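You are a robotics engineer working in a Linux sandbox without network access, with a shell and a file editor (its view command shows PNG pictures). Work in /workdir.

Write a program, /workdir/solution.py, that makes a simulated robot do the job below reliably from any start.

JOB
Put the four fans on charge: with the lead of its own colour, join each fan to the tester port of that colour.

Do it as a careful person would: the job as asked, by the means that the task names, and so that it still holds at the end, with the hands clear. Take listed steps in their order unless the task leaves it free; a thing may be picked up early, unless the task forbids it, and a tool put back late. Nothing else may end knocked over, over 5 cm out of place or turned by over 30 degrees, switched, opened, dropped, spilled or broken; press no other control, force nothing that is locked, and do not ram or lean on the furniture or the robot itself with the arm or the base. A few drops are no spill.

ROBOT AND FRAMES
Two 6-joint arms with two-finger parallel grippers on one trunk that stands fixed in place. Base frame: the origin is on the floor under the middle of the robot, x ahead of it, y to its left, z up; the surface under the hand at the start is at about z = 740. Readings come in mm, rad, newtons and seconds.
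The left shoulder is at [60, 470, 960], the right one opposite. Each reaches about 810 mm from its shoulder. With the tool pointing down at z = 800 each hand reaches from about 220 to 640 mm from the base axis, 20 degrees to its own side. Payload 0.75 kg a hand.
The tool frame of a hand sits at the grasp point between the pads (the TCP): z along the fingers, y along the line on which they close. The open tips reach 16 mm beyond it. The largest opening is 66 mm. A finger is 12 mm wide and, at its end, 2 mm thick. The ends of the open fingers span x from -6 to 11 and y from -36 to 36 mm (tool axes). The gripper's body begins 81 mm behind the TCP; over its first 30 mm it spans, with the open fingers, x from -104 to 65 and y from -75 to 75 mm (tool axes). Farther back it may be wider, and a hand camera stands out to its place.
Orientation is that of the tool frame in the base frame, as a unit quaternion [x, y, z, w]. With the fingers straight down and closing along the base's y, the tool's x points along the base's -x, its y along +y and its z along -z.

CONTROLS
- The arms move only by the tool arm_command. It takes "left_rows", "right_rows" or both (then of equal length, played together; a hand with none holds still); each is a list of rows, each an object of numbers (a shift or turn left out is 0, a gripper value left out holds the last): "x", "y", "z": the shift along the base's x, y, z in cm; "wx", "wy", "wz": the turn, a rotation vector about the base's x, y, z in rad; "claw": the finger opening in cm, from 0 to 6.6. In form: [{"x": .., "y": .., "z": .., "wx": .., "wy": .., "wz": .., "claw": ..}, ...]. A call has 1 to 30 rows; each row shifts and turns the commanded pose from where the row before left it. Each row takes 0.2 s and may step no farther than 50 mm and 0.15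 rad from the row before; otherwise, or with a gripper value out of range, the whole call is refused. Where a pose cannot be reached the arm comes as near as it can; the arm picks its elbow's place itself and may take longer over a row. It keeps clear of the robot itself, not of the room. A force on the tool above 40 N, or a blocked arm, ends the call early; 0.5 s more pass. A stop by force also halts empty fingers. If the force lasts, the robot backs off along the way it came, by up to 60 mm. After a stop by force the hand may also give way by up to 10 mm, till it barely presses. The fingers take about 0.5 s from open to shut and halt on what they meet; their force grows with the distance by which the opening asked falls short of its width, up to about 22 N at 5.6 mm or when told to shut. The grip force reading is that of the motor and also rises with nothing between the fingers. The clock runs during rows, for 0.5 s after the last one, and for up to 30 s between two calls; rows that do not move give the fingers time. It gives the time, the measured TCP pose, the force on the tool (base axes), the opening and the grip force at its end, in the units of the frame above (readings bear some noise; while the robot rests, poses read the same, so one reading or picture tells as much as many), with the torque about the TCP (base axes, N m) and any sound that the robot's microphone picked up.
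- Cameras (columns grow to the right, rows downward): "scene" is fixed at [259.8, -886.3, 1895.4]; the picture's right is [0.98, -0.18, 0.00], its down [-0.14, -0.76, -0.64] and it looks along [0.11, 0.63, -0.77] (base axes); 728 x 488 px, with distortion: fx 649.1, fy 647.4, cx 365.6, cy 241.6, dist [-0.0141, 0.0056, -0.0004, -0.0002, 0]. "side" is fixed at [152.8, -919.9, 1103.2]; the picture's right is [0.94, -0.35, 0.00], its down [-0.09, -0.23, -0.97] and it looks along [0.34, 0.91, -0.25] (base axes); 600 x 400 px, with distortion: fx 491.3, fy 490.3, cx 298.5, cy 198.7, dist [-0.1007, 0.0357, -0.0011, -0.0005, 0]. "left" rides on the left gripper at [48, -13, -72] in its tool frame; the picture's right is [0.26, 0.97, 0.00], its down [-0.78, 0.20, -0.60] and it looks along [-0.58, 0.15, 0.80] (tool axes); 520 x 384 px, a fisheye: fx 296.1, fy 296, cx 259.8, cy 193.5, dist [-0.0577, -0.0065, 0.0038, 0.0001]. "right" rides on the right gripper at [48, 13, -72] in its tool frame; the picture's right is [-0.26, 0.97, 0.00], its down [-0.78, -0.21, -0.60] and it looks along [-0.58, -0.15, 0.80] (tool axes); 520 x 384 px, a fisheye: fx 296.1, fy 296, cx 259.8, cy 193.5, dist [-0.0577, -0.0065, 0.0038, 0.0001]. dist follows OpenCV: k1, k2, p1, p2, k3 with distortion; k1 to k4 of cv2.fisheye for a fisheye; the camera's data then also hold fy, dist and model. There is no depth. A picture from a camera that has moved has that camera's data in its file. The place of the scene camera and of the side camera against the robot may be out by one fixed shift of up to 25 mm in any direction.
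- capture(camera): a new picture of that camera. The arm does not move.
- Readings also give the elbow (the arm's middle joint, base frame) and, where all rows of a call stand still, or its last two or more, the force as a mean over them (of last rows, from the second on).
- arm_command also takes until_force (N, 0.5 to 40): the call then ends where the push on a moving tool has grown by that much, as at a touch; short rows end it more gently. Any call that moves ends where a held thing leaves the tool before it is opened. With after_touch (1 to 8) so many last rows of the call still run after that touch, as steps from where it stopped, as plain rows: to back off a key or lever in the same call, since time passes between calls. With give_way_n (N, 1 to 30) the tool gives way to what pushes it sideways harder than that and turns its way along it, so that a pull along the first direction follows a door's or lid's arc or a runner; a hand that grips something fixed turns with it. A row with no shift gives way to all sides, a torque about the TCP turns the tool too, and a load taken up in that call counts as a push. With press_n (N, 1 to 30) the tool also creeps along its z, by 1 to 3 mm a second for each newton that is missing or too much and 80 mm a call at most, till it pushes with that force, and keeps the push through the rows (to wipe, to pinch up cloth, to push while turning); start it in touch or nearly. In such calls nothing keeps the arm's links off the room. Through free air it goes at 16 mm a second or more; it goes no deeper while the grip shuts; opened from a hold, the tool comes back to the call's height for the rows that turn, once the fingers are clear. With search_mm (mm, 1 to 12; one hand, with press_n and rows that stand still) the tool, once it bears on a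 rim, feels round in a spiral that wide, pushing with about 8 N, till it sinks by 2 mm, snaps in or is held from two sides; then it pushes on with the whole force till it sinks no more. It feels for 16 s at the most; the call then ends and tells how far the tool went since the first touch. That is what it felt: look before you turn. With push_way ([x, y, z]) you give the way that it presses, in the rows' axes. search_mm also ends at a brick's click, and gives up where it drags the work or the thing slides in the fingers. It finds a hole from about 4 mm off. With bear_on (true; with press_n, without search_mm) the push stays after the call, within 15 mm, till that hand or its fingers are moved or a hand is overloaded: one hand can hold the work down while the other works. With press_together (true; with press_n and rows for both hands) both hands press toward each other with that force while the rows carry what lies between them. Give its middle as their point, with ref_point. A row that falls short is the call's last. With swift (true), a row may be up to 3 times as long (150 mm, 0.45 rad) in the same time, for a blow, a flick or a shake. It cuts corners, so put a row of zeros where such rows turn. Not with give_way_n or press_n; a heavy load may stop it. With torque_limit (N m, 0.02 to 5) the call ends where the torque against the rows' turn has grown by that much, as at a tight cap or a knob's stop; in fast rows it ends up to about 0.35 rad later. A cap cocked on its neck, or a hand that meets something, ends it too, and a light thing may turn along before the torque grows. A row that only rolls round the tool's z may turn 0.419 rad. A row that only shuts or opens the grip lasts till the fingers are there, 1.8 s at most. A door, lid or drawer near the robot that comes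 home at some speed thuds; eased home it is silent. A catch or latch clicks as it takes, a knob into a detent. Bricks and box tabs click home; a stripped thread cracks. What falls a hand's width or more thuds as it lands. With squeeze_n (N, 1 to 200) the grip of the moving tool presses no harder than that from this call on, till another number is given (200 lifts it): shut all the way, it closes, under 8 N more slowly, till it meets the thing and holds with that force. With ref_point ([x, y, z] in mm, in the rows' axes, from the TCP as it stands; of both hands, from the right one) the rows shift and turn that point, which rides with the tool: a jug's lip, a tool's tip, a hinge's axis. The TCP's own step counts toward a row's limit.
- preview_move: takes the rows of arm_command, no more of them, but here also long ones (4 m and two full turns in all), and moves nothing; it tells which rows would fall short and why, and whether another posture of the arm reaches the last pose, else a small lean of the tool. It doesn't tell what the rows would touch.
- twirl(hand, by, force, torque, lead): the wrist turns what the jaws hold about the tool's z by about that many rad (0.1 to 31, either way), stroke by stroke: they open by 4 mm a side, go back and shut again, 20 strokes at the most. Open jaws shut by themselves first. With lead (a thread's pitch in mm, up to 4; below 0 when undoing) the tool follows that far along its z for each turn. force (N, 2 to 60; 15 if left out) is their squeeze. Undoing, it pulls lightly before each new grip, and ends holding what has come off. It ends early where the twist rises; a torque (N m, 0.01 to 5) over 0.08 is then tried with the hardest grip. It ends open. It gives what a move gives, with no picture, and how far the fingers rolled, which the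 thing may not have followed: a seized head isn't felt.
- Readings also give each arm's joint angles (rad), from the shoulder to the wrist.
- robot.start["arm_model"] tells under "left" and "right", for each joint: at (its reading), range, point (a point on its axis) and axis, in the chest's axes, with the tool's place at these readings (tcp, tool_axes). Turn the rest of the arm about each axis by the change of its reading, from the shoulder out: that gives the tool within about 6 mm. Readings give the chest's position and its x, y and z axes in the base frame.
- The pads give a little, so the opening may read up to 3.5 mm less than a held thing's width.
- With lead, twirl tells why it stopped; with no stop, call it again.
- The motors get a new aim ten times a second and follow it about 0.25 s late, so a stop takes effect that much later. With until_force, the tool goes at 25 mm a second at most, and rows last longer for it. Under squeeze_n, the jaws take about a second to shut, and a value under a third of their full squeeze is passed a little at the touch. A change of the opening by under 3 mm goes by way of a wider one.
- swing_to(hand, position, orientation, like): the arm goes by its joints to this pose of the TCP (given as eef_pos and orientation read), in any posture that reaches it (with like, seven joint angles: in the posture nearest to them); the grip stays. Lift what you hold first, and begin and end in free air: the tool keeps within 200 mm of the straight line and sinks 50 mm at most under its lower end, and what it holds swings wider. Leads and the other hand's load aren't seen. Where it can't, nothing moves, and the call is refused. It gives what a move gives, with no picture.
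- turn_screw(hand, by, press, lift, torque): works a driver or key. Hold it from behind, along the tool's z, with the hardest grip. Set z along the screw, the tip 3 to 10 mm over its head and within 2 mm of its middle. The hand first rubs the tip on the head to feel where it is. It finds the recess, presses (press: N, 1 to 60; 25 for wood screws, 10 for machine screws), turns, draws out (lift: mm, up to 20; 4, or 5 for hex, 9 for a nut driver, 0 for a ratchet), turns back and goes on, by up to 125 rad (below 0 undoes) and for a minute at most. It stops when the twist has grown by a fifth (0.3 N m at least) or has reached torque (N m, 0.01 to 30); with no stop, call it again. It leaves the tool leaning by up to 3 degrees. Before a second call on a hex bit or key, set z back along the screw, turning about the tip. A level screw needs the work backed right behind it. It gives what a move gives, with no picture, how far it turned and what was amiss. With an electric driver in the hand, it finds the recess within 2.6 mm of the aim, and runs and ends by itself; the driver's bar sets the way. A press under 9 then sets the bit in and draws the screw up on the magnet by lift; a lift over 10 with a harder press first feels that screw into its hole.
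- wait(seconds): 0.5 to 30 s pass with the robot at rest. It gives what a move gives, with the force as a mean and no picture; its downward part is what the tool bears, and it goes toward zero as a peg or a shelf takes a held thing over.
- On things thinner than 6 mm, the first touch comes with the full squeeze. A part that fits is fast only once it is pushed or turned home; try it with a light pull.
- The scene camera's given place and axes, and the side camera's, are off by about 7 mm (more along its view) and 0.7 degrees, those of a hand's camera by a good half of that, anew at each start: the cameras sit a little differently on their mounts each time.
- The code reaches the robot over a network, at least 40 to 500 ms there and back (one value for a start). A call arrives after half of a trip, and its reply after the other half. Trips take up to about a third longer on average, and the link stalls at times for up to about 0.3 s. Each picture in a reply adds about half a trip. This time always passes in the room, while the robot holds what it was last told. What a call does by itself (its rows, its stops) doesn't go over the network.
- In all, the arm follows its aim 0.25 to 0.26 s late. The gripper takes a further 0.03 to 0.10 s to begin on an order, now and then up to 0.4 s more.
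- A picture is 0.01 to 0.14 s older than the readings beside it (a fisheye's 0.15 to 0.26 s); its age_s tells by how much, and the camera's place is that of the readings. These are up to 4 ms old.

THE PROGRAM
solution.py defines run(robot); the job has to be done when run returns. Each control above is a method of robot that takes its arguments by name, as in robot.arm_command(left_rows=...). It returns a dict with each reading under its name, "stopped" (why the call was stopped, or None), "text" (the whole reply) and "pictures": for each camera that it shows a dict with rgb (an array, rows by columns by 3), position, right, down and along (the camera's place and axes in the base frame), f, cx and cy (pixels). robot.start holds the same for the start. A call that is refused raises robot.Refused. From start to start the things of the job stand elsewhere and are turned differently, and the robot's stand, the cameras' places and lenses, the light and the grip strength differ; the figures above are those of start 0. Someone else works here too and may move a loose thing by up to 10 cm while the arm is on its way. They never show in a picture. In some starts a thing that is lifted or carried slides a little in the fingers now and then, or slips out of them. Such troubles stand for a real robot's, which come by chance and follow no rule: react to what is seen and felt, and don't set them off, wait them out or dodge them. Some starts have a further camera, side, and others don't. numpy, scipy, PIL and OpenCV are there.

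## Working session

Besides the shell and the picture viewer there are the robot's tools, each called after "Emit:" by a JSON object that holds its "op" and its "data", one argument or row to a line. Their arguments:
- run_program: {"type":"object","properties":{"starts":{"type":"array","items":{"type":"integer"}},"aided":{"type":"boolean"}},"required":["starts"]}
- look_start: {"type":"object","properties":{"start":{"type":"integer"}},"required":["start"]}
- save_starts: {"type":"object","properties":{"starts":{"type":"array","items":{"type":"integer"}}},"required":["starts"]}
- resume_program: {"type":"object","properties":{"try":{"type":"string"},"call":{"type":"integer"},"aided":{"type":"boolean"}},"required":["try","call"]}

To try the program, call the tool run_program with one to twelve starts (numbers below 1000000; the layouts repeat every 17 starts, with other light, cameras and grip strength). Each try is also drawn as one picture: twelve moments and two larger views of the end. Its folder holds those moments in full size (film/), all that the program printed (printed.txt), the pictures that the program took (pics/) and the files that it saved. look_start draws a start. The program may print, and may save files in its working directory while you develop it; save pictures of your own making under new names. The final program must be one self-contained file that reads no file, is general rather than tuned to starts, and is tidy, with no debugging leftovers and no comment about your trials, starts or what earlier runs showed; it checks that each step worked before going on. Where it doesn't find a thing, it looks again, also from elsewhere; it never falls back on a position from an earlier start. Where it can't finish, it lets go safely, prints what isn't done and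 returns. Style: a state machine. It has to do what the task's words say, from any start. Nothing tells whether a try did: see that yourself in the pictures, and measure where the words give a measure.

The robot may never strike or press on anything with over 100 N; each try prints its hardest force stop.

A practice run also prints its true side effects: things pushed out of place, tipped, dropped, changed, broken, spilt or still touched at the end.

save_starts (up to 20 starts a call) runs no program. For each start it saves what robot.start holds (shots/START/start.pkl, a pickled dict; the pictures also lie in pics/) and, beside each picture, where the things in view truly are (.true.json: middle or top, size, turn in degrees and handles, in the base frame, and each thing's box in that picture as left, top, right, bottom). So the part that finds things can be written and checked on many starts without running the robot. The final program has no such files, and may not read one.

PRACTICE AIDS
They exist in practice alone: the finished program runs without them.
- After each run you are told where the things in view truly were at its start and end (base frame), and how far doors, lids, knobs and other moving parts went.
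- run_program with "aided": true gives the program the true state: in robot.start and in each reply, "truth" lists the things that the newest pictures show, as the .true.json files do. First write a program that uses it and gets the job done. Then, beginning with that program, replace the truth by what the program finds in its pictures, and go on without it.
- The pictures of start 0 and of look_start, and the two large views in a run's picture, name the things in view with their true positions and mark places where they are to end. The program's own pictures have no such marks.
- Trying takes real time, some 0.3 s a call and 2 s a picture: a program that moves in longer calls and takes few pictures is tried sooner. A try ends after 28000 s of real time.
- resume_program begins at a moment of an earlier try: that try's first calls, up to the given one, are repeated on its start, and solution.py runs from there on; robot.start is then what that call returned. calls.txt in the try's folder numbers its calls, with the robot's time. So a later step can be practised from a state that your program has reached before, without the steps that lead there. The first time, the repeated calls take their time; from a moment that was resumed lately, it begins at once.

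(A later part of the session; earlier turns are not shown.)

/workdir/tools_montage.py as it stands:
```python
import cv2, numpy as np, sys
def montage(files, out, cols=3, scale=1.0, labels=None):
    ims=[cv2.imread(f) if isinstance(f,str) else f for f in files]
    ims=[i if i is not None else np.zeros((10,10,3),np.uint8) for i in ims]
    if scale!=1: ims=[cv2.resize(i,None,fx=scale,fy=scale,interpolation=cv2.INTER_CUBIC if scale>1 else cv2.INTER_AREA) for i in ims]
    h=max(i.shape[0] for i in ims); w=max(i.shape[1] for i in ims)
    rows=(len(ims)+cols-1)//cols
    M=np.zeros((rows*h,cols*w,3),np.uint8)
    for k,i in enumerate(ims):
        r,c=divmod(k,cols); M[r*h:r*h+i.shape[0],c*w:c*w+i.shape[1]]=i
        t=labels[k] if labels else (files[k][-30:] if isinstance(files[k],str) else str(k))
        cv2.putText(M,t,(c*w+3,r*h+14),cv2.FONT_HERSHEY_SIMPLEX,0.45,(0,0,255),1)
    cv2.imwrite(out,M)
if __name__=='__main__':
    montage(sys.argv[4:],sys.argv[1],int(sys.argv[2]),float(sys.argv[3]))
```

```bash
cd /workdir; cat dev/harness.py dev/brief.sh dev/ed.py dev/crop.py; cat solution.py; ls dev runs | head -150
```

```text
"""dev runner: logs states, calls and pictures; pickles the job at every state."""
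import sys;sys.path.insert(0,'/workdir/dev')
import lib
from lib import *
import os,time,traceback,copy
def P(p):
    e=Rotation.from_matrix(p[:3,:3]).as_euler('ZYX',degrees=True);return '%s ypr%s'%(p[:3,3].round(1),e.round(1))
def PP(p): return 'None' if p is None else '%s%s %s s%.2f d%d'%(p.colour[0],p.kind[0],P(p.pose),p.score,p.distance)
class Link:
    def __init__(s,robot,n0=0): s.r=robot;s.start=robot.start;s.Refused=robot.Refused;s.n=n0;s.last=robot.start;s.pic=None
    def __getattr__(s,n):
        if n.startswith('__'): raise AttributeError(n)
        def f(**k):
            r=getattr(s.r,n)(**k);s.n+=1
            if 'clock' in r:s.last=r
            if n=='capture':s.pic=r
            if r.get('stopped') or r.get('heard') or 'out of reach' in r.get('text',''):
                print('   !call',s.n,'stopped',r.get('stopped'),'heard',r.get('heard'),'reach' if 'out of reach' in r['text'] else '')
            return r
        return f
VIEWS=[];STATE=['']
def flush():
    os.makedirs('dbg',exist_ok=True);os.makedirs('views',exist_ok=True)
    while VIEWS:
        v=VIEWS.pop(0);im=bgr(v,2)
        if hasattr(v,'edges'):overlay(v,v.edges,v.pose,v.fit,2,im)
        if hasattr(v,'fan'):overlay(v,v.fan[0],v.fan[2],v.fan[1],2,im)
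        if v.tag=='pick' and v.last:v.plug=v.last[0]
        del v.last
        for p in getattr(v,'found',[])+([v.plug] if hasattr(v,'plug') else []):draw_plug(im,v,p,2)
        if hasattr(v,'held'):draw_plug(im,v,v.held,2,v.mount)
        cv2.imwrite('dbg/%04d_%s.jpg'%(v.n,v.tag),im,[1,85])
        pickle.dump({k:x for k,x in v.__dict__.items() if k not in('image','hsv','usable','edges','fan')}|{'usable':np.packbits(v.usable)},open('views/%04d_%s.pkl'%(v.n,v.tag),'wb'))
def wrap_(cls,name,after=None,before=None):
    f=getattr(cls,name)
    def g(*a,**k):
        if before:before(*a,**k)
        r=f(*a,**k)
        if after:after(r,*a,**k)
        return r
    g.__name__=name;setattr(cls,name,g)
def instrument():
    def looked(v,arm):
        flush();v.n=arm.robot.n;v.tag=STATE[0];v.mount=arm.mount;v.side=arm.side;v.pic=arm.robot.pic['pictures'][arm.side];v.white=arm.white;v.held0=arm.held;v.opening=arm.opening;v.truth=arm.robot.pic.get('truth');v.found=[];v.last=[];VIEWS.append(v)
    wrap_(Arm,'look',looked)
    f=lib.find_plugs
    def fp(view,*a,**k):
        r=f(view,*a,**k);view.__dict__.setdefault('found',[]).extend(r);return r
    lib.find_plugs=fp
    L={}
    def hook(name,after):
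        f=getattr(lib,name)
        def g(*a,**k):
            r=f(*a,**k);after(r,*a,**k);return r
        setattr(lib,name,g)
    hook('fit_edges',lambda r,v,e,pc,*a:L.update(edges=e,fit=r,pc=pc))
    hook('fit_plug',lambda r,v,*a:v.last.__setitem__(slice(None),[r]))
    hook('fit_held_plug',lambda r,v,*a:setattr(v,'held',r))
    hook('shows_plug',lambda r,v,p:(r is not True or STATE[0]!='inspect') and print('  shows',v.n,p[:2],r))
    wrap_(Surveyor,'track',lambda r,s,arm,v,*a:v.__dict__.update(edges=L['edges'],fit=L['fit']))
    wrap_(Surveyor,'fan_shift',lambda r,s,arm,v,c:setattr(v,'fan',(L['edges'],L['fit'],L['pc'](L['fit'].step))))
    wrap_(TableMap,'note',lambda r,m,v,*a:print('  look',v.n,'eye',v.pose[:3,3].round(),' | '.join('%s%s %d,%d,%d s%.2f%s'%(p.colour[0],p.kind[0],*p.pose[:2,3],np.degrees(yaw_of(p.pose)),p.score,' TILT'*(not lies_flat(p))+' TOP'*bool(level_of(p))) for p in getattr(v,'found',[]))))
    wrap_(Worker,'look_at',before=lambda s,spot:print('  look_at',spot[:2]))
    wrap_(Surveyor,'go',lambda r,s,arm,goal,*a:(not r or gap_between(goal,arm.pose)>8) and print('  go',arm.side,r,'goal',carry(goal,TIP).round(),'miss',step_to(goal,arm.pose)[:3].round(),'q',arm.angles))
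    wrap_(Surveyor,'track',lambda r,s,arm,v,*a:(not r or STATE[0]!='prepare') and print('  track',v.n,r,v.fit.matched.sum(),v.fit.seen.sum(),v.fit.step[:3]))
    wrap_(Surveyor,'fan_shift',lambda r,s,arm,v,c:print('  fan',r,v.fan[1].matched.sum(),v.fan[1].seen.sum()))
    wrap_(Worker,'straddle',lambda r,s,g,p:print('  straddle','blind' if r is p else PP(r),'tip',g.arm.tip,'rel',None if r is None else carry(inverse(footprint(r.pose)),g.arm.tip),'F',g.arm.force))
    wrap_(Worker,'grasp',lambda r,s,arm,p:print('  grasp',r,'w',arm.opening,arm.held and P(CARRIER@arm.held.pose)))
    wrap_(Worker,'holds_well',lambda r,s,arm,v:print('  held',v.n,r,P(CARRIER@v.held.pose),'s%.2f'%v.held.score,'w',arm.opening))
    M=[None];F=open('follow.txt','w',buffering=1);Q=[0]
    def fb(arm,path,*a,**k):Q[0]=np.array(path[-2]) if len(path)>1 else arm.angles
    wrap_(Arm,'follow',lambda r,arm,path,*a,**k:r and not k.get('touching') and print(arm.sign,*np.r_[Q[0],path[-1],arm.aim,arm.angles].round(5),k.get('stride',40),k.get('rest',0),file=F),fb)
    def ph(s,arm,mouth):M[0]=mouth
    def done(r,s,arm,mouth):M[0]=None;print('  push_home',r,'held',arm.held[:2])
    wrap_(Worker,'push_home',done,ph)
    def st(tag):return lambda r,arm,pt,*a,**k:M[0] is not None and print('   ',tag,(carry(arm.pose,pt)-M[0]).round(1),'F',arm.force,'w',arm.opening)
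    wrap_(Arm,'creep',st('creep'));wrap_(Arm,'push',st('push'))
    wrap_(Worker,'handy_place',lambda r,s,g,p,t:print('  handy',t,None if r is None else P(r@g.arm.held.pose)))
    wrap_(Worker,'draw_out',lambda r,s,a:print('  draw_out',r,a.tip))
    wrap_(Worker,'drag',lambda r,s,g,p:print('  drag',r,'from',p.pose[:2,3],'to',g.arm.tip))
def dump(job,name):
    link=job.robot;job.robot=None
    for a in job.arms.values():a.robot=None;a.reply={k:v for k,v in a.reply.items() if k!='pictures'}
    pur=job.purpose;job.purpose=pur and pur.__name__
    pickle.dump((job,name),open('ck/%04d.pkl'%link.n,'wb'))
    job.robot=link;job.purpose=pur
    for a in job.arms.values():a.robot=link
def main(robot,resume=None,limit=400,hook=None):
    out=sys.stdout;sys.stdout=open('out.txt','w',buffering=1);os.makedirs('ck',exist_ok=True);instrument();cv2.setNumThreads(1)
    if resume:
        d,n=resume;link=Link(robot,n);job,name=pickle.load(open(glob.glob('/workdir/runs/%03d_start%d'%d if isinstance(d,tuple) else '/workdir/runs/%03d_*'%d)[0]+'/ck/%04d.pkl'%n,'rb'))
        job.robot=link;job.purpose=job.purpose and getattr(job,job.purpose)
        for a in job.arms.values():a.robot=link
        state=getattr(job,name)
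    else:
        link=Link(robot);job=Job(link);state=job.prepare
    try:
        for i in range(limit):
            if hook:state=hook(job,state)
            if not state:break
            name=STATE[0]=state.__name__;dump(job,name);t=time.process_time()
            print('== %s call %d t=%.0f'%(name,link.n,link.last['clock']),job.key,'sb %.1f'%job.setbacks[job.key],
                  ('%s %s %s c%.1f'%(PP(job.plug),job.purpose.__name__,job.grip.arm.side,job.grip.cost) if name in('pick','free') else PP(job.plug) if name=='approach' else ''))
            state=state()
            if time.process_time()-t>6:print('  cpu %.1f'%(time.process_time()-t))
    except Exception:
        traceback.print_exc(file=sys.stdout);out.write(traceback.format_exc()[-400:])
    flush();n=len(job.room.seated) if job.room else -1
    print('END seated',n,'calls',link.n,'t',link.last['clock'],dict(job.setbacks));out.write('seated %d t=%.0f sb=%.1f\n'%(n,link.last['clock'],sum(job.setbacks.values())))
#!/bin/bash
# brief.sh run-pattern : compact log
for d in /workdir/runs/$1*; do echo "#### $(basename $d)"; python3 - "$d/out.txt" ${2:-0} ${3:-99999} <<'P'
import re,sys
lo,hi=int(sys.argv[2]),int(sys.argv[3]);call=0;line=''
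def num(s): return [round(float(x)) for x in re.findall(r'-?\d+\.?\d*(?:e[-+]\d+)?',s)]
def out(s):
    global line
    if lo<=call<=hi: line+=s
for l in open(sys.argv[1]):
    m=re.match(r"== (\w+) call (\d+) t=\d+ (\(.*?\)|None) sb ([\d.]+)(.*)",l)
    if m:
        st,call,key,sb,r=m.groups();call=int(call);key=''.join(w[0] for w in re.findall(r'\w+',key))
        if st=='find': out('\n%d %s(%s)'%(call,key,sb))
        elif st in('approach',):
            n=num(r);out(' A%d[%s %d,%d,%d y%d%s]'%(call,r[1:3],*n[:4],' p%d r%d'%(n[4],n[5]) if max(map(abs,n[4:6]))>12 else '') if len(n)>5 else ' A')
        elif st in('pick','free'):
            n=num(r);w=r.split();out(' %s%d[%d,%d,%d y%d%s %s %s %s]'%(st,call,*n[:4],' p%d r%d'%(n[4],n[5]) if max(map(abs,n[4:6]))>12 else '',w[-5],w[-3][:3],w[-2][0]))
        elif st in('inspect','finish','relocate'): out(' %s%d'%(st,call))
        continue
    l=l.strip()
    if l.startswith('straddle None'): out(' NOSTRADDLE')
    elif l.startswith('straddle blind'): out(' blind')
    elif l.startswith('grasp'): w=l.split();out(' g%s%s'%('' if w[1]=='True' else 'FAIL',w[3]))
    elif l.startswith('held') and 'False' in l: n=num(l);out(' BADHOLD%d[%d,%d p%d]'%(n[0],n[1],n[3],n[5]))
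    elif l.startswith('push_home'): out(' IN' if 'True' in l else ' MISS')
    elif l.startswith('handy'): n=num(l);out(' handy%s[%s]'%(' tilt' if not l.startswith('handy 0.0') else '','%d,%d y%d'%(n[1],n[2],n[4]) if len(n)>4 else None))
    elif l.startswith('!call'):
        if 'heard snap' not in l: out(' !%d:%s'%(num(l)[0],'STOP' if 'stopped None' not in l else 'reach' if 'reach' in l else l.split('heard ')[1].strip()))
    elif l.startswith('go') : out(' go%s%s'%('FAIL' if 'False' in l else 'miss',num(l)[:3] if 'False' in l else num(l)[3:6]))
    elif l.startswith('drag'): out(' drag%s%s'%('' if 'True' in l else 'FAIL',num(l)[2:4]))
    elif l.startswith('draw_out'): out(' draw_out'+('' if 'True' in l else 'FAIL'))
    elif l.startswith('shows'): out(' shows:'+''.join(w[0] for w in re.findall(r"'(\w+)'",l))+l.split()[-1][0])
    elif l.startswith('track') and 'False' in l: out(' NOTRACK')
    elif l.startswith('look '): out('.')
    elif l.startswith(('END','Traceback','Not done','File')) or 'Error' in l: line+='\n'+l[:200]
print(line.strip())
P
done
import re
def sub(f,a,b):
    f='/workdir/src/'+f if '/' not in f else f
    s=open(f).read();assert s.count(a)==1,(f,s.count(a),a);open(f,'w').write(s.replace(a,b))
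def put(f,name,new):
    """replace def/class `name` (top level or method) by new text"""
    f='/workdir/src/'+f if '/' not in f else f
    s=open(f).read();m=list(re.finditer(r'^( *)(def|class) %s\b'%name,s,re.M));assert len(m)==1,(f,name,len(m));m=m[0];ind=len(m.group(1))
    e=re.compile(r'\n+(?= {0,%d}[^ \n)\]])'%ind).search(s,m.end());end=e.start() if e else len(s.rstrip('\n'))
    tail=s[end:]
    if not new.strip():tail=tail.lstrip('\n')
    open(f,'w').write(s[:m.start()]+new.strip('\n')+tail)
import sys,glob,cv2;sys.path.insert(0,'/workdir')
from tools_montage import montage
# crop.py run cols scale x0 y0 x1 y1 calls...
d=glob.glob('/workdir/runs/%s*'%sys.argv[1])[0];cols=int(sys.argv[2]);sc=float(sys.argv[3]);x0,y0,x1,y1=map(int,sys.argv[4:8])
fs=[glob.glob('%s/dbg/%04d_*'%(d,int(n)))[0] for n in sys.argv[8:]]
montage([cv2.imread(f)[y0:y1,x0:x1] for f in fs],'/workdir/v/m.png',cols,sc,labels=[f.split('/')[-1][:-4] for f in fs])
import sys;sys.path.insert(0,'/workdir/dev')
import harness,x_fan
def run(robot):
    x_fan.watch(robot,'yellow');harness.main(robot,resume=((28,54),266),limit=4)
dev:
__pycache__
ba0.pkl
ba0.py
ba004.pkl
ba1.py
ba2.py
base.py
brief.sh
cam.py
caps004.pkl
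ck_a.pkl
ck_b.pkl
ck_c.pkl
ck_d.pkl
ck_e.pkl
col.py
crop.py
data.py
ed.py
exp.py
fcs.pkl
fing.py
fing2.py
fing3.py
fr.py
harness.py
kin.py
lib.py
off.py
stiff.py
t1.py
t10.py
t11.py
t12.py
t13.py
t14.py
t15.py
t16.py
t17.py
t18.py
t19.py
t2.py
t20.py
t21.py
t22.py
t23.py
t24.py
t25.py
t26.py
t27.py
t3.py
t4.py
t5.py
t6.py
t7.py
t8.py
t9.py
views.py
vis.py
x_fan.py
x_topple.py

runs:
002_start0
003_start4
004_start0
005_start0
006_start0
007_start0
008_start0
009_start0
010_start0
011_start0
012_start0
013_start0
014_start0
015_start0
016_start0
017_start0
018_start0
019_start0
020_start1
020_start3
021_start0
022_start0
023_start18
023_start19
023_start20
023_start22
023_start23
023_start24
023_start30
023_start32
024_start23
025_start0
026_start0
026_start27
027_start34
027_start38
027_start39
027_start41
027_start43
027_start47
028_start51
028_start52
028_start53
028_start54
028_start55
028_start56
028_start58
028_start60
029_start51
030_start51
031_start51
032_start51
033_start51
034_start54
```

```bash
cd /workdir; printf "import sys;sys.path.insert(0,'/workdir/dev')\nimport harness\ndef run(robot): harness.main(robot)\n" > solution.py; cp solution.py dev/stub.py; bash dev/brief.sh 028; cat dev/lib.py
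```

```text
#### 028_start51
.....
41 gw(0.0) A41[gw 51,326,4 y34]. pick44[54,326,3 y33 s1.00 del l] g15.0 IN
67 pw(0.0) A67[pw -27,419,4 y3]. pick69[-26,419,3 y4 s1.00 del l] g15.3 IN
92 yw(0.0) A92[yw -92,-152,5 y38]. pick95[-90,-150,3 y38 s1.00 del r] g15.0 IN
118 bw(0.0) A118[bw 166,-394,4 y-28]. pick120[168,-394,3 y-27 s0.89 del r] g14.8 IN.....
155 yn(0.0) A155[yn -60,-188,3 y22]. pick157[-58,-187,3 y20 s1.00 del r] g11.6 MISS MISS IN
207 bn(0.0) A207[bn 6,-281,3 y-36]. pick209[-5,-274,3 y-38 s0.94 del r] g11.9 IN
233 pn(0.0) A233[pn -78,249,5 y66]. pick236[-77,249,3 y66 s1.00 del l] g11.7 IN
259 gn(0.0) A259[gn 6,249,4 y76]. shows:gnN.
263 gn(0.5) A263[gn 6,249,4 y75]. shows:gnN.
267 gn(1.0) A267[gn 7,249,3 y76]. shows:gnN.
271 gn(1.5) A271[gn 7,249,3 y76]. shows:gnN.
275 gn(2.0) A275[gn 6,249,4 y76]. shows:gnN.
279 gn(2.5) A279[gn 6,248,3 y75]. shows:gnN.
283 gn(3.0) A283[gn 6,249,4 y75]. pick285[6,247,5 y74 s0.47 rel l] g12.0 relocate292 handy[-54,302 y68].
300 gn(3.5) A300[gn -53,273,4 y92]. pick302[-53,272,4 y93 s1.00 del l] g12.0 !310:STOP goFAIL[-14, 53, 126].
314 gn(4.0) A314[gn -62,237,3 y102]. A317[gn -62,238,5 y102]. pick319[-63,233,8 y101 s0.85 del l] g11.8 MISS BADHOLD340[14,8 p9] relocate340 handy[-126,287 y74].
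348 gn(6.0) A348[gn -132,252,7 y72 p2 r100]. pick350[-133,247,16 y72 p10 r90 s0.76 rel l] blind g7.5 relocate357 handy tilt[-7,478 y-112].
365 gn(6.5) A365[gn 22,478,7 y136 p4 r91]. pick367[22,477,9 y137 p-2 r91 s0.80 rel l] g7.4 relocate374 handy tilt[-52,474 y-90].
382 gn(7.0) A382[gn -56,475,6 y101 p0 r92]. pick384[-56,474,9 y100 p1 r91 s0.80 rel l] g7.5 relocate391 handy tilt[-8,475 y-112] gomiss[8, 3, 6].
399 gn(7.5) A399[gn -19,466,6 y84 p2 r94]. pick401[-18,465,8 y84 p-2 r92 s0.80 rel l] g7.4 relocate408 handy tilt[46,472 y-112].
416 gn(8.0) A416[gn 40,475,7 y81 p1 r96]. pick418[40,474,9 y81 p1 r92 s0.76 rel l] g7.5 relocate425 handy tilt[-33,475 y-112].
433 gn(8.5) A433[gn -45,468,6 y82 p1 r94]. pick435[-44,467,9 y83 p-2 r93 s0.80 rel l] g7.3 relocate442 handy tilt[21,471 y-112].
450 gn(9.0) A450[gn 12,474,11 y82 p-3 r67]. pick452[13,474,9 y81 p-2 r93 s0.80 rel l] g7.3 relocate459 handy tilt[-59,473 y-112].
467 gn(9.5) A467[gn -69,469,6 y86 p1 r95]. pick469[-69,468,9 y86 p0 r93 s0.80 rel l] g7.7 relocate476 handy tilt[-152,473 y-90].
484 gn(10.0) A484[gn -157,476,6 y102 p0 r95]. pick486[-156,474,10 y103 p0 r92 s0.80 rel l] g7.5 relocate493 handy tilt[-83,473 y-90] gomiss[7, 6, 4].
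505 gn(10.5) A505[gn -76,485,5 y166]. A508[gn -73,482,10 y161 p16 r-2]. pick510[-78,484,6 y162 s1.00 rel l] g11.7 relocate523 handy[-155,476 y90].
531 gn(11.5) A531[gn -157,480,5 y160]. pick533[-160,480,6 y160 s0.74 del l] gFAIL14.2 inspect541 shows:gwF shows:pwT shows:gwF shows:gwF shows:ywT shows:bwT
550 gw(1.0)...... A563[gn -156,480,3 y157]. pick566[-157,479,6 y157 p4 r35 s0.80 rel l] gFAIL14.0
574 gw(2.0)... A581[gw -5,116,4 y-31]. free583[-8,136,4 y-23 s0.46 fre l] !584:pop drag[-102, 144] inspect587 shows:pwT shows:ywT shows:bwT
592 gw(2.5)... A599[gw -9,148,4 y-52] gomiss[9, 0, 2]. A601[gw -156,484,11 y168 p12 r46]. shows:gwT pick604[-156,484,11 y168 p12 r46 s0.56 rel l] blind g7.3 draw_out relocate613 handy tilt[-153,398 y-168]
619 gw(3.5)... A625[gw -89,564,6 y-140]. pick628[-88,562,5 y-140 s1.00 del l] g15.0 IN inspect652 shows:pwT shows:gwT shows:ywT shows:bwT finish657
Not done: the narrow plug of the green lead is not in its socket.
END seated 7 calls 658 t 1379.4 {('green', 'narrow'): 12.5, ('green', 'wide'): 3.5}
#### 028_start52
.........
52 pw(0.0) A52[pw -65,409,4 y-2]. pick55[-62,409,4 y-2 s1.00 del l] g15.0 IN
78 gw(0.0)...... A92[gw 149,180,3 y43]. free94[146,180,2 y43 s0.79 fre l] drag[136, 273]
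98 gw(0.5).. A102[gw 152,246,4 y34]. pick104[153,244,5 y34 s0.93 rel l] g15.2 draw_out relocate113 handy[45,399 y90]
119 gw(1.0). A121[gw 74,425,6 y163]. A124[gw -19,483,4 y151]. shows:gwT pick126[-19,483,4 y151 s0.91 del l] g12.0 relocate139 handy[-80,475 y158]
145 gw(2.0). A147[gw 83,433,4 y154]. pick149[84,433,5 y152 s0.76 del l] g15.0 IN
179 yw(0.0) A179[yw -74,-159,4 y-17]. pick182[-73,-157,3 y-18 s1.00 del r] g15.0 IN
205 bw(0.0) A205[bw 90,-363,4 y27]. pick207[93,-363,4 y27 s1.00 del r] g14.9 IN..
242 yn(0.0) A242[yn -90,-204,2 y-18]. pick245[-88,-204,2 y-18 s1.00 del r] g11.7 IN
269 bn(0.0) A269[bn 12,-318,5 y-45]. shows:bnF.
273 bn(0.5) A273[bn -16,-278,3 y-44]. pick275[-15,-280,3 y-45 s1.00 del r] g11.8 IN
298 gn(0.0) A298[gn -83,444,5 y108]. pick301[-82,445,4 y107 s1.00 del l] g11.8 IN
324 pn(0.0) A324[pn -91,242,5 y81]. pick326[-90,242,4 y79 s0.79 del l] g11.6 BADHOLD338[5,2 p-17] IN inspect360 shows:pwT shows:gwT shows:ywT shows:bwT finish365
END seated 8 calls 366 t 593.2 {('green', 'wide'): 2.0, ('blue', 'narrow'): 0.5}
#### 028_start53
.......
45 gw(0.0) A45[gw 172,244,5 y-26]. pick47[174,243,4 y-25 s0.97 del l] g14.9 draw_out IN
72 pw(0.0) A72[pw -46,435,4 y37]. pick74[-46,436,5 y37 s0.94 del l] g15.1 IN
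97 yw(0.0) A97[yw -37,-209,3 y17]. pick100[-36,-208,3 y15 s1.00 del r] g14.9 IN
123 bw(0.0) A123[bw 93,-391,4 y40]. pick125[93,-390,3 y39 s1.00 del r] g15.0 IN..
154 bn(0.0) A154[bn 14,-325,4 y-48]. pick157[14,-326,3 y-46 s0.91 del r] g11.9 IN
180 yn(0.0) A180[yn -25,-252,4 y-9]. pick182[-24,-253,2 y-10 s1.00 del r] g11.8 IN
205 pn(0.0) A205[pn -14,342,5 y59]. pick208[-14,342,4 y59 s0.91 del l] g11.8 IN
231 gn(0.0) A231[gn -125,451,4 y65]. pick233[-124,452,4 y65 s0.97 del l] g11.7 IN inspect257 shows:gwT shows:pwT shows:ywT shows:bwT finish262
END seated 8 calls 263 t 486.9 {}
#### 028_start54
.....
39 gw(0.0) A39[gw 172,206,4 y-24]. pick41[171,207,4 y-23 s1.00 rel l] g14.7 draw_out relocate50 handy[119,300 y-8]
56 gw(0.5)... A62[gw 122,321,4 y-42]. pick64[124,320,4 y-41 s1.00 del l] g14.8 draw_out IN
89 pw(0.0). A91[pw 55,441,4 y-32]. pick93[57,439,4 y-33 s1.00 del l] g14.8 IN
117 yw(0.0) A117[yw 40,-250,4 y-12]. shows:ywN
120 yw(0.5). A122[yw 40,-250,4 y-12]. shows:ywN
124 yw(1.0). A126[yw 40,-249,4 y-11]. free128[38,-250,4 y-12 s0.44 fre r] drag[38, -335]
132 yw(1.5). A134[yw 39,-257,3 y-15]. pick136[40,-256,2 y-16 s0.94 rel r] g14.9 relocate143 handy[-55,-224 y14]
149 yw(2.0). A151[yw -51,-225,3 y12]. pick153[-50,-224,4 y12 s1.00 del r] g15.2 IN
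182 bw(0.0) A182[bw 102,-395,4 y-35]. pick184[102,-395,4 y-35 s0.89 del r] g14.9 IN.....
218 bn(0.0) A218[bn 9,-330,5 y-37]. pick221[10,-329,3 y-37 s1.00 del r] g11.9 IN.
247 yn(0.0) A247[yn -74,-253,7 y-40 p-14 r73]. A250[yn -74,-253,3 y-37]. pick252[-73,-253,3 y-37 s1.00 del r] g12.0 IN
282 pn(0.0) A282[pn -21,331,4 y49]. pick285[-20,332,4 y48 s1.00 del l] g12.0 IN
308 gn(0.0) A308[gn -90,311,4 y109]. A310[gn -88,268,6 y136]. A312[gn -88,266,12 y133 p26 r-3]. pick314[-92,271,6 y134 s0.85 rel l] NOSTRADDLE.
336 gn(2.0) A336[gn -89,271,5 y138]. A338[gn -89,269,9 y135 p19 r-2]. pick340[-92,271,6 y134 s0.96 rel l] g11.9 relocate359 handy[-155,299 y90].
367 gn(3.0) A367[gn -172,301,5 y74]. A369[gn -172,301,6 y74 p1 r42]. pick371[-172,299,9 y75 s0.84 rel l] gFAIL14.1.
381 gn(4.5) A381[gn -169,299,3 y76]. free383[-170,296,10 y76 s0.82 fre l] !386:STOP dragFAIL[-163, 291].
389 gn(6.5) A389[gn -182,294,5 y83]. pick391[-181,291,10 y83 s0.74 del l] gFAIL14.0.
401 gn(7.5) A401[gn -177,297,3 y91]. pick403[-177,294,9 y91 s0.79 del l] gFAIL14.1.
419 gn(8.5) A419[gn -176,294,3 y88]. free421[-177,291,10 y88 s0.76 fre l] !423:STOP dragFAIL[-177, 285].
426 gn(10.5) A426[gn -174,293,4 y88]. pick428[-175,289,10 y88 s0.76 del l] gFAIL13.6.
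438 gn(11.5) A438[gn -173,292,5 y88]. pick440[-173,288,9 y88 s0.79 del l] gFAIL13.9 inspect448 shows:gwT shows:pwT shows:ywT shows:bwT finish453
Not done: the narrow plug of the green lead is not in its socket.
END seated 7 calls 454 t 820.8 {('green', 'wide'): 0.5, ('yellow', 'wide'): 2.0, ('yellow', 'narrow'): 0.5, ('green', 'narrow'): 12.5}
#### 028_start55
.......
43 gw(0.0) A43[gw 150,320,5 y8]. pick45[153,319,4 y8 s1.00 del l] g14.7 IN
68 pw(0.0) A68[pw 146,423,3 y3]. pick70[147,421,3 y3 s1.00 del l] g14.8 IN
94 yw(0.0) A94[yw -24,-265,5 y-31]. pick97[-22,-267,3 y-30 s1.00 del r] g14.9 IN
120 bw(0.0) A120[bw 10,-373,4 y25]. pick122[9,-370,3 y26 s1.00 del r] g15.1 MISS IN..
164 bn(0.0) A164[bn -28,-347,6 y-48]. pick166[-29,-346,3 y-48 s0.94 del r] g11.8 IN
189 yn(0.0) A189[yn -49,-306,7 y-37 p2 r77]. A191[yn -48,-306,2 y-37]. pick193[-48,-306,4 y-37 s1.00 del r] g11.8 IN
216 pn(0.0) A216[pn 20,300,7 y53 p-2 r104]. pick219[18,301,14 y52 p2 r97 s0.72 rel l] g7.6 relocate226 handy tilt[41,400 y-135].
234 pn(0.5) A234[pn 54,392,4 y56]. pick236[55,392,4 y57 s0.94 del l] g11.7 IN
259 gn(0.0) A259[gn 27,269,4 y57]. pick261[28,269,5 y57 s0.78 rel l] g11.7 relocate268 handy[-55,300 y68].
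276 gn(0.5) A276[gn -51,271,4 y92]. pick278[-52,271,4 y92 s1.00 del l] g11.7 IN inspect301 shows:gwT shows:pwT shows:ywT shows:bwT finish306
END seated 8 calls 307 t 513.6 {('yellow', 'narrow'): 0.5, ('purple', 'narrow'): 0.5, ('green', 'narrow'): 0.5}
#### 028_start56
......
41 gw(0.0) A41[gw -62,172,6 y3]. pick44[-61,170,4 y3 s1.00 del l] g14.9 IN
67 pw(0.0) A67[pw -47,338,4 y-7]. pick69[-47,336,4 y-6 s1.00 del l] g14.7 IN
92 yw(0.0) A92[yw 161,-224,2 y-26]. pick95[159,-226,3 y-26 s0.97 rel r] blind g15.1 relocate102 handy[144,-349 y-31]
108 yw(0.5). A110[yw 144,-351,3 y-32]. pick112[144,-352,5 y-32 s1.00 del r] g15.2 IN
147 bw(0.0) A147[bw 74,-354,5 y22]. pick149[76,-353,3 y23 s0.97 del r] g14.9 BADHOLD159[-6,4 p0] relocate159 handy[-12,-404 y31]
166 bw(1.5). A168[bw -12,-403,6 y20]. pick170[-10,-402,5 y20 s0.97 del r] g15.0 IN...
202 gn(0.0) A202[gn -29,119,4 y26].
205 gn(3.0) A205[gn -30,119,4 y27].
207 bn(0.0) A207[bn -59,-315,4 y-37]. pick210[-58,-315,4 y-37 s1.00 del r] g11.9 IN
232 yn(0.0) A232[yn -12,-294,3 y-52]. pick234[-15,-292,3 y-51 s1.00 del r] g11.8 IN
257 pn(0.0) A257[pn -65,240,5 y62]. pick260[-65,240,4 y62 s1.00 del l] g11.9 IN
282 gn(6.0) A282[gn -30,119,4 y27].
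284 gn(9.0) A284[gn -31,119,4 y27] inspect284 shows:gwT shows:pwT shows:ywT shows:bwT finish289
Not done: the narrow plug of the green lead is not in its socket.
END seated 7 calls 290 t 478.1 {('yellow', 'wide'): 0.5, ('blue', 'wide'): 1.5, ('green', 'narrow'): 12}
#### 028_start58
goFAIL[-100, -60, 150]......
39 gw(0.0) A39[gw 126,354,3 y-4]. pick42[129,354,2 y-4 s1.00 del l] g14.5 IN
66 pw(0.0) A66[pw 37,412,4 y-34]. pick68[40,411,6 y-34 s1.00 del l] g14.8 IN
92 yw(0.0) A92[yw -40,-245,4 y30]. pick95[-40,-243,3 y30 s1.00 del r] g14.8 IN
119 bw(0.0) A119[bw 128,-289,4 y-5]. pick121[128,-286,2 y-5 s1.00 rel r] g14.7 relocate128 handy[-81,-200 y14]
134 bw(0.5).. A138[bw 73,-284,3 y-27]. A140[bw -82,-198,13 y-22 p18 r30]. pick143[-80,-200,8 y-22 p18 r-20 s0.77 rel r] g16.3 relocate150 handy[-105,-299 y-68]
156 bw(1.5).. A160[bw -104,-295,4 y-36]. A163[bw -107,-296,5 y-42 p1 r91]. shows:bwT pick166[-107,-296,5 y-42 p1 r91 s0.54 rel r] g7.7 relocate173 handy tilt[-102,-278 y90]
179 bw(2.5).. A183[bw 59,-314,5 y4]. A185[bw -101,-270,6 y-92 p0 r80]. A187[bw 62,-317,3 y3]. shows:bwF
189 bw(4.0). A191[bw -99,-275,11 y-92 p4 r-68]. A193[bw 62,-317,3 y3]. shows:bwF
195 bw(5.0). A197[bw -99,-276,7 y-93 p-5 r84]. A199[bw 62,-317,3 y4]. shows:bwF
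201 bw(6.0). A203[bw -99,-275,10 y-92 p9 r-68]. pick205[-99,-272,15 y-95 p11 r84 s0.69 rel r] g8.0 relocate212 handy tilt[-78,-203 y0]
219 bw(6.5). A221[bw -80,-205,7 y-10 p-2 r96]. A223[bw 5,-295,4 y-23]. shows:bwT free225[5,-295,4 y-23 s1.00 fre r] drag[47, -373]
229 bw(7.5). A231[bw -81,-216,10 y-20 p-16 r4]. A233[bw -81,-214,3 y-12]. pick236[-80,-213,2 y-12 s0.92 del l] g14.8 IN.....
271 bn(0.0) A271[bn -23,-233,3 y-64]. pick274[-24,-232,5 y-64 s0.52 rel r] g11.9 relocate281 handy[-55,-300 y-82].
289 yn(0.0) A289[yn -25,-233,4 y-27]. pick292[-23,-232,3 y-26 s0.76 del l] g11.5 IN
315 bn(0.5) A315[bn -53,-279,2 y-98]. pick318[-54,-277,6 y-96 s0.79 del r] g11.6 IN
341 pn(0.0) A341[pn -68,261,5 y66]. pick344[-68,261,4 y66 s1.00 del l] g11.6 IN
367 gn(0.0) A367[gn 10,242,4 y62]. pick369[10,242,5 y61 s0.47 rel l] g11.9 relocate376 handy[-30,324 y82].
384 gn(0.5) A384[gn -33,325,5 y81]. pick386[-32,326,4 y81 s0.88 del l] g11.9 IN inspect411 shows:gwT shows:pwT shows:ywT shows:bwT finish415
END seated 8 calls 416 t 823.8 {('blue', 'wide'): 8.0, ('blue', 'narrow'): 0.5, ('green', 'narrow'): 0.5}
#### 028_start60
goFAIL[-100, -60, 150]......
41 gw(0.0) A41[gw -49,176,4 y-10]. pick43[-51,174,4 y-10 s1.00 del l] g14.9 IN
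66 pw(0.0) A66[pw 109,411,5 y-14]. pick68[110,411,5 y-14 s0.94 del l] g15.0 IN
92 yw(0.0) A92[yw 19,-300,4 y15]. A95[yw 8,-248,4 y16]. pick97[8,-250,4 y16 s1.00 del r] g14.9 IN
119 bw(0.0) A119[bw -77,-399,4 y36]. pick121[-76,-394,5 y37 s0.94 rel r] g14.8 relocate128 handy[-130,-75 y45]
134 bw(0.5). A137[bw -130,-75,4 y63]. pick139[-129,-75,4 y63 s1.00 del l] g14.9 IN..
168 gn(0.0) A168[gn -50,121,4 y14]. pick170[-52,119,4 y14 s1.00 del l] gFAIL4.6..
188 gn(1.0) A188[gn -21,122,4 y1]. pick190[-20,122,4 y0 s0.70 del l] !191:STOP NOSTRADDLE !192:pop inspect193 shows:gwF shows:pwT shows:gwF shows:gwF shows:ywT shows:bwT
202 gw(1.0)..... A213[gn -20,116,4 y-1]. free215[-20,116,4 y0 s0.63 fre l] !217:STOP dragFAIL[-28, 111]
218 gw(3.0).. A222[gn -20,110,4 y3]. pick224[-20,110,4 y2 s0.59 rel l] blind gFAIL0.0
232 gw(4.0). A234[gw -20,160,4 y37]. A236[gw -27,159,8 y-148]. A239[gw -21,161,6 y29]. free242[-18,161,4 y33 s0.67 fre l] drag[-100, 201]
246 gw(5.5). A248[gw -71,188,5 y64]. pick250[-70,188,5 y63 s0.83 del l] g15.2 IN.
275 gn(2.0) A275[gn -22,131,4 y5].
277 gn(5.0) A277[gn -23,132,4 y5].
279 bn(0.0) A279[bn -89,-339,4 y-61]. pick282[-90,-340,3 y-62 s0.94 del r] g11.7 IN
305 yn(0.0) A305[yn 20,-292,3 y-16]. pick307[17,-292,2 y-16 s0.96 rel r] g11.7 relocate314 handy[-80,-200 y-45].
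322 yn(0.5) A322[yn -80,-199,3 y-40]. pick324[-82,-200,9 y-43 s1.00 rel r] g12.1 relocate331 handy[-130,-225 y-68].
339 yn(1.0) A339[yn -127,-223,7 y-67 p-5 r77]. pick341[-128,-226,1 y-68 s0.73 rel r] g11.8 relocate348 handy[-130,-224 y-68].
356 yn(1.5) A356[yn -129,-220,11 y-66 p0 r-55]. pick358[-129,-222,2 y-66 s1.00 rel r] g11.8 relocate365 handy[-130,-224 y-68].
373 yn(2.0) A373[yn -128,-221,7 y-68 p-6 r79]. pick375[-128,-223,2 y-68 s0.68 rel r] g11.7 relocate382 handy[-130,-225 y-68].
390 yn(2.5) A390[yn -127,-222,7 y-68 p-4 r78]. pick392[-128,-224,2 y-68 s0.66 rel r] g11.6 relocate399 handy[-130,-224 y-68].
407 yn(3.0) A407[yn -127,-221,7 y-67 p-6 r78]. pick409[-128,-222,4 y-67 s0.77 rel r] g11.6 relocate416 handy[-130,-225 y-68].
424 yn(3.5) A424[yn -126,-222,7 y-67 p-6 r78]. pick426[-127,-223,4 y-67 s0.74 rel r] g11.7 relocate433 handy[-130,-225 y-68].
441 yn(4.0) A441[yn -127,-222,7 y-68 p-5 r77]. pick443[-128,-224,2 y-68 s0.70 rel r] g11.7 relocate450 handy[-130,-224 y-68].
458 yn(4.5) A458[yn -126,-221,7 y-66 p-3 r79]. pick460[-127,-223,2 y-67 s0.68 rel r] g11.9 relocate467 handy[-130,-225 y-68].
475 yn(5.0) A475[yn -128,-222,7 y-67 p-3 r78]. pick477[-128,-223,4 y-67 s0.80 rel r] g11.7 relocate484 handy[-130,-224 y-68].
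492 yn(5.5) A492[yn -127,-222,7 y-67 p-4 r78]. pick494[-128,-224,2 y-68 s0.71 rel r] g11.8 relocate501 handy[-131,-223 y-68].
509 pn(0.0) A509[pn 12,287,5 y36]. pick512[10,285,3 y36 s0.91 del l] g11.9 IN
534 yn(6.0) A534[yn -128,-220,7 y-67 p-3 r78]. pick537[-129,-222,2 y-67 s0.97 rel r] g11.9 relocate544 handy[-129,-228 y-68].
552 yn(6.5) A552[yn -128,-223,11 y-66 p-2 r-55]. pick554[-128,-225,2 y-67 s1.00 rel r] g11.9 relocate561 handy[-130,-225 y-68].
569 yn(7.0) A569[yn -127,-221,7 y-67 p-5 r78]. pick571[-128,-223,3 y-66 s0.71 rel r] g11.6 relocate578 handy[-130,-224 y-68].
586 yn(7.5) A586[yn -127,-221,7 y-67 p-5 r78]. pick588[-128,-223,2 y-67 s0.73 rel r] g11.5 relocate595 handy[-130,-224 y-68].
603 yn(8.0) A603[yn -127,-221,7 y-67 p-5 r78]. pick605[-128,-223,3 y-67 s0.77 rel r] g11.9 relocate612 handy[-130,-224 y-68].
620 yn(8.5) A620[yn -127,-221,7 y-67 p-6 r78]. pick622[-128,-223,2 y-67 s0.68 rel r] g12.1 relocate629 handy[-130,-224 y-68].
637 yn(9.0) A637[yn -127,-222,3 y-65]. pick639[-128,-224,2 y-66 s0.97 rel r] g11.7 relocate646 handy[-130,-225 y-68].
654 yn(9.5) A654[yn -127,-223,7 y-67 p-4 r77]. pick656[-127,-226,0 y-67 s0.78 rel r] g11.6 relocate663 handy[-130,-224 y-68].
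671 yn(10.0) A671[yn -128,-220,7 y-67 p-4 r78]. pick673[-128,-222,2 y-68 s0.73 rel r] g11.7 relocate680 handy[-130,-224 y-68].
688 yn(10.5) A688[yn -127,-221,7 y-67 p-3 r77]. pick690[-128,-224,1 y-67 s0.79 rel r] g11.9 relocate697 handy[-130,-225 y-68].
705 yn(11.0) A705[yn -127,-222,7 y-67 p-5 r78]. pick707[-128,-222,4 y-66 s0.74 rel r] g12.2 relocate714 handy[-129,-226 y-68].
722 yn(11.5) A722[yn -126,-222,7 y-67 p-5 r78]. pick724[-127,-224,4 y-66 s0.77 rel r] g11.7 relocate731 handy[-130,-225 y-68]
737 gn(8.0) A737[gn -26,132,4 y171]..
742 gn(11.0) A742[gn -21,130,4 y5] inspect742 shows:pwT shows:gwT shows:ywT shows:bwT finish747
Not done: the narrow plug of the yellow lead is not in its socket.
Not done: the narrow plug of the green lead is not in its socket.
END seated 6 calls 748 t 1441.9 {('yellow', 'wide'): 0.5, ('blue', 'wide'): 0.5, ('green', 'narrow'): 14, ('green', 'wide'): 5.5, ('yellow', 'narrow'): 12.0}
import glob,sys
sys.path.insert(0,'/workdir')
for _f in sorted(glob.glob('/workdir/src/*.py')):
    exec(compile(open(_f).read(),_f,'exec'))
np.set_printoptions(precision=2,suppress=True,linewidth=200)
import pickle
from tools_montage import montage
def bgr(view,sc=1): return cv2.resize(np.clip(view.image[...,::-1]*190,0,255).astype(np.uint8),None,fx=sc,fy=sc,interpolation=cv2.INTER_CUBIC)
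def dots(im,px,sc,col,r=1):
    for u in px: cv2.circle(im,tuple(np.round((u+.5)*sc-.5).astype(int).tolist()),r,col,-1)
def overlay(view,edges,cam,fit,sc=2,im=None):
    im=bgr(view,sc) if im is None else im;px=edges.outline(view,cam)[0]
    dots(im,px[fit.matched],sc,(0,255,0));dots(im,px[fit.seen&~fit.matched],sc,(0,0,255));return im
class Rec:
    def __init__(s,robot): s.r=robot;s.start=robot.start;s.Refused=robot.Refused;s.log=[('start',{},robot.start)]
    def __getattr__(s,n):
        def f(**k):
            r=getattr(s.r,n)(**k);s.log.append((n,k,r));return r
        return f
    def dump(s): pickle.dump(s.log,open('log.pkl','wb'))
def draw_plug(im,view,p,sc,cam=None):
    cam=view.pose if cam is None else cam
    loc=inverse(p.pose)@cam;sh=PLUGS[p.kind]
    dots(im,plug_edges(sh,p.colour,loc[:3,3]).outline(view,loc)[0],sc,(0,0,255))
    u=(view.project([[20,0,0],[40,0,0]],loc)*sc).astype(int);cv2.line(im,tuple(u[0].tolist()),tuple(u[1].tolist()),(0,255,255),1)
    cv2.putText(im,'%s%.2f'%(p.kind[0],p.score),tuple(u[1].tolist()),0,.45,(255,255,255))
```

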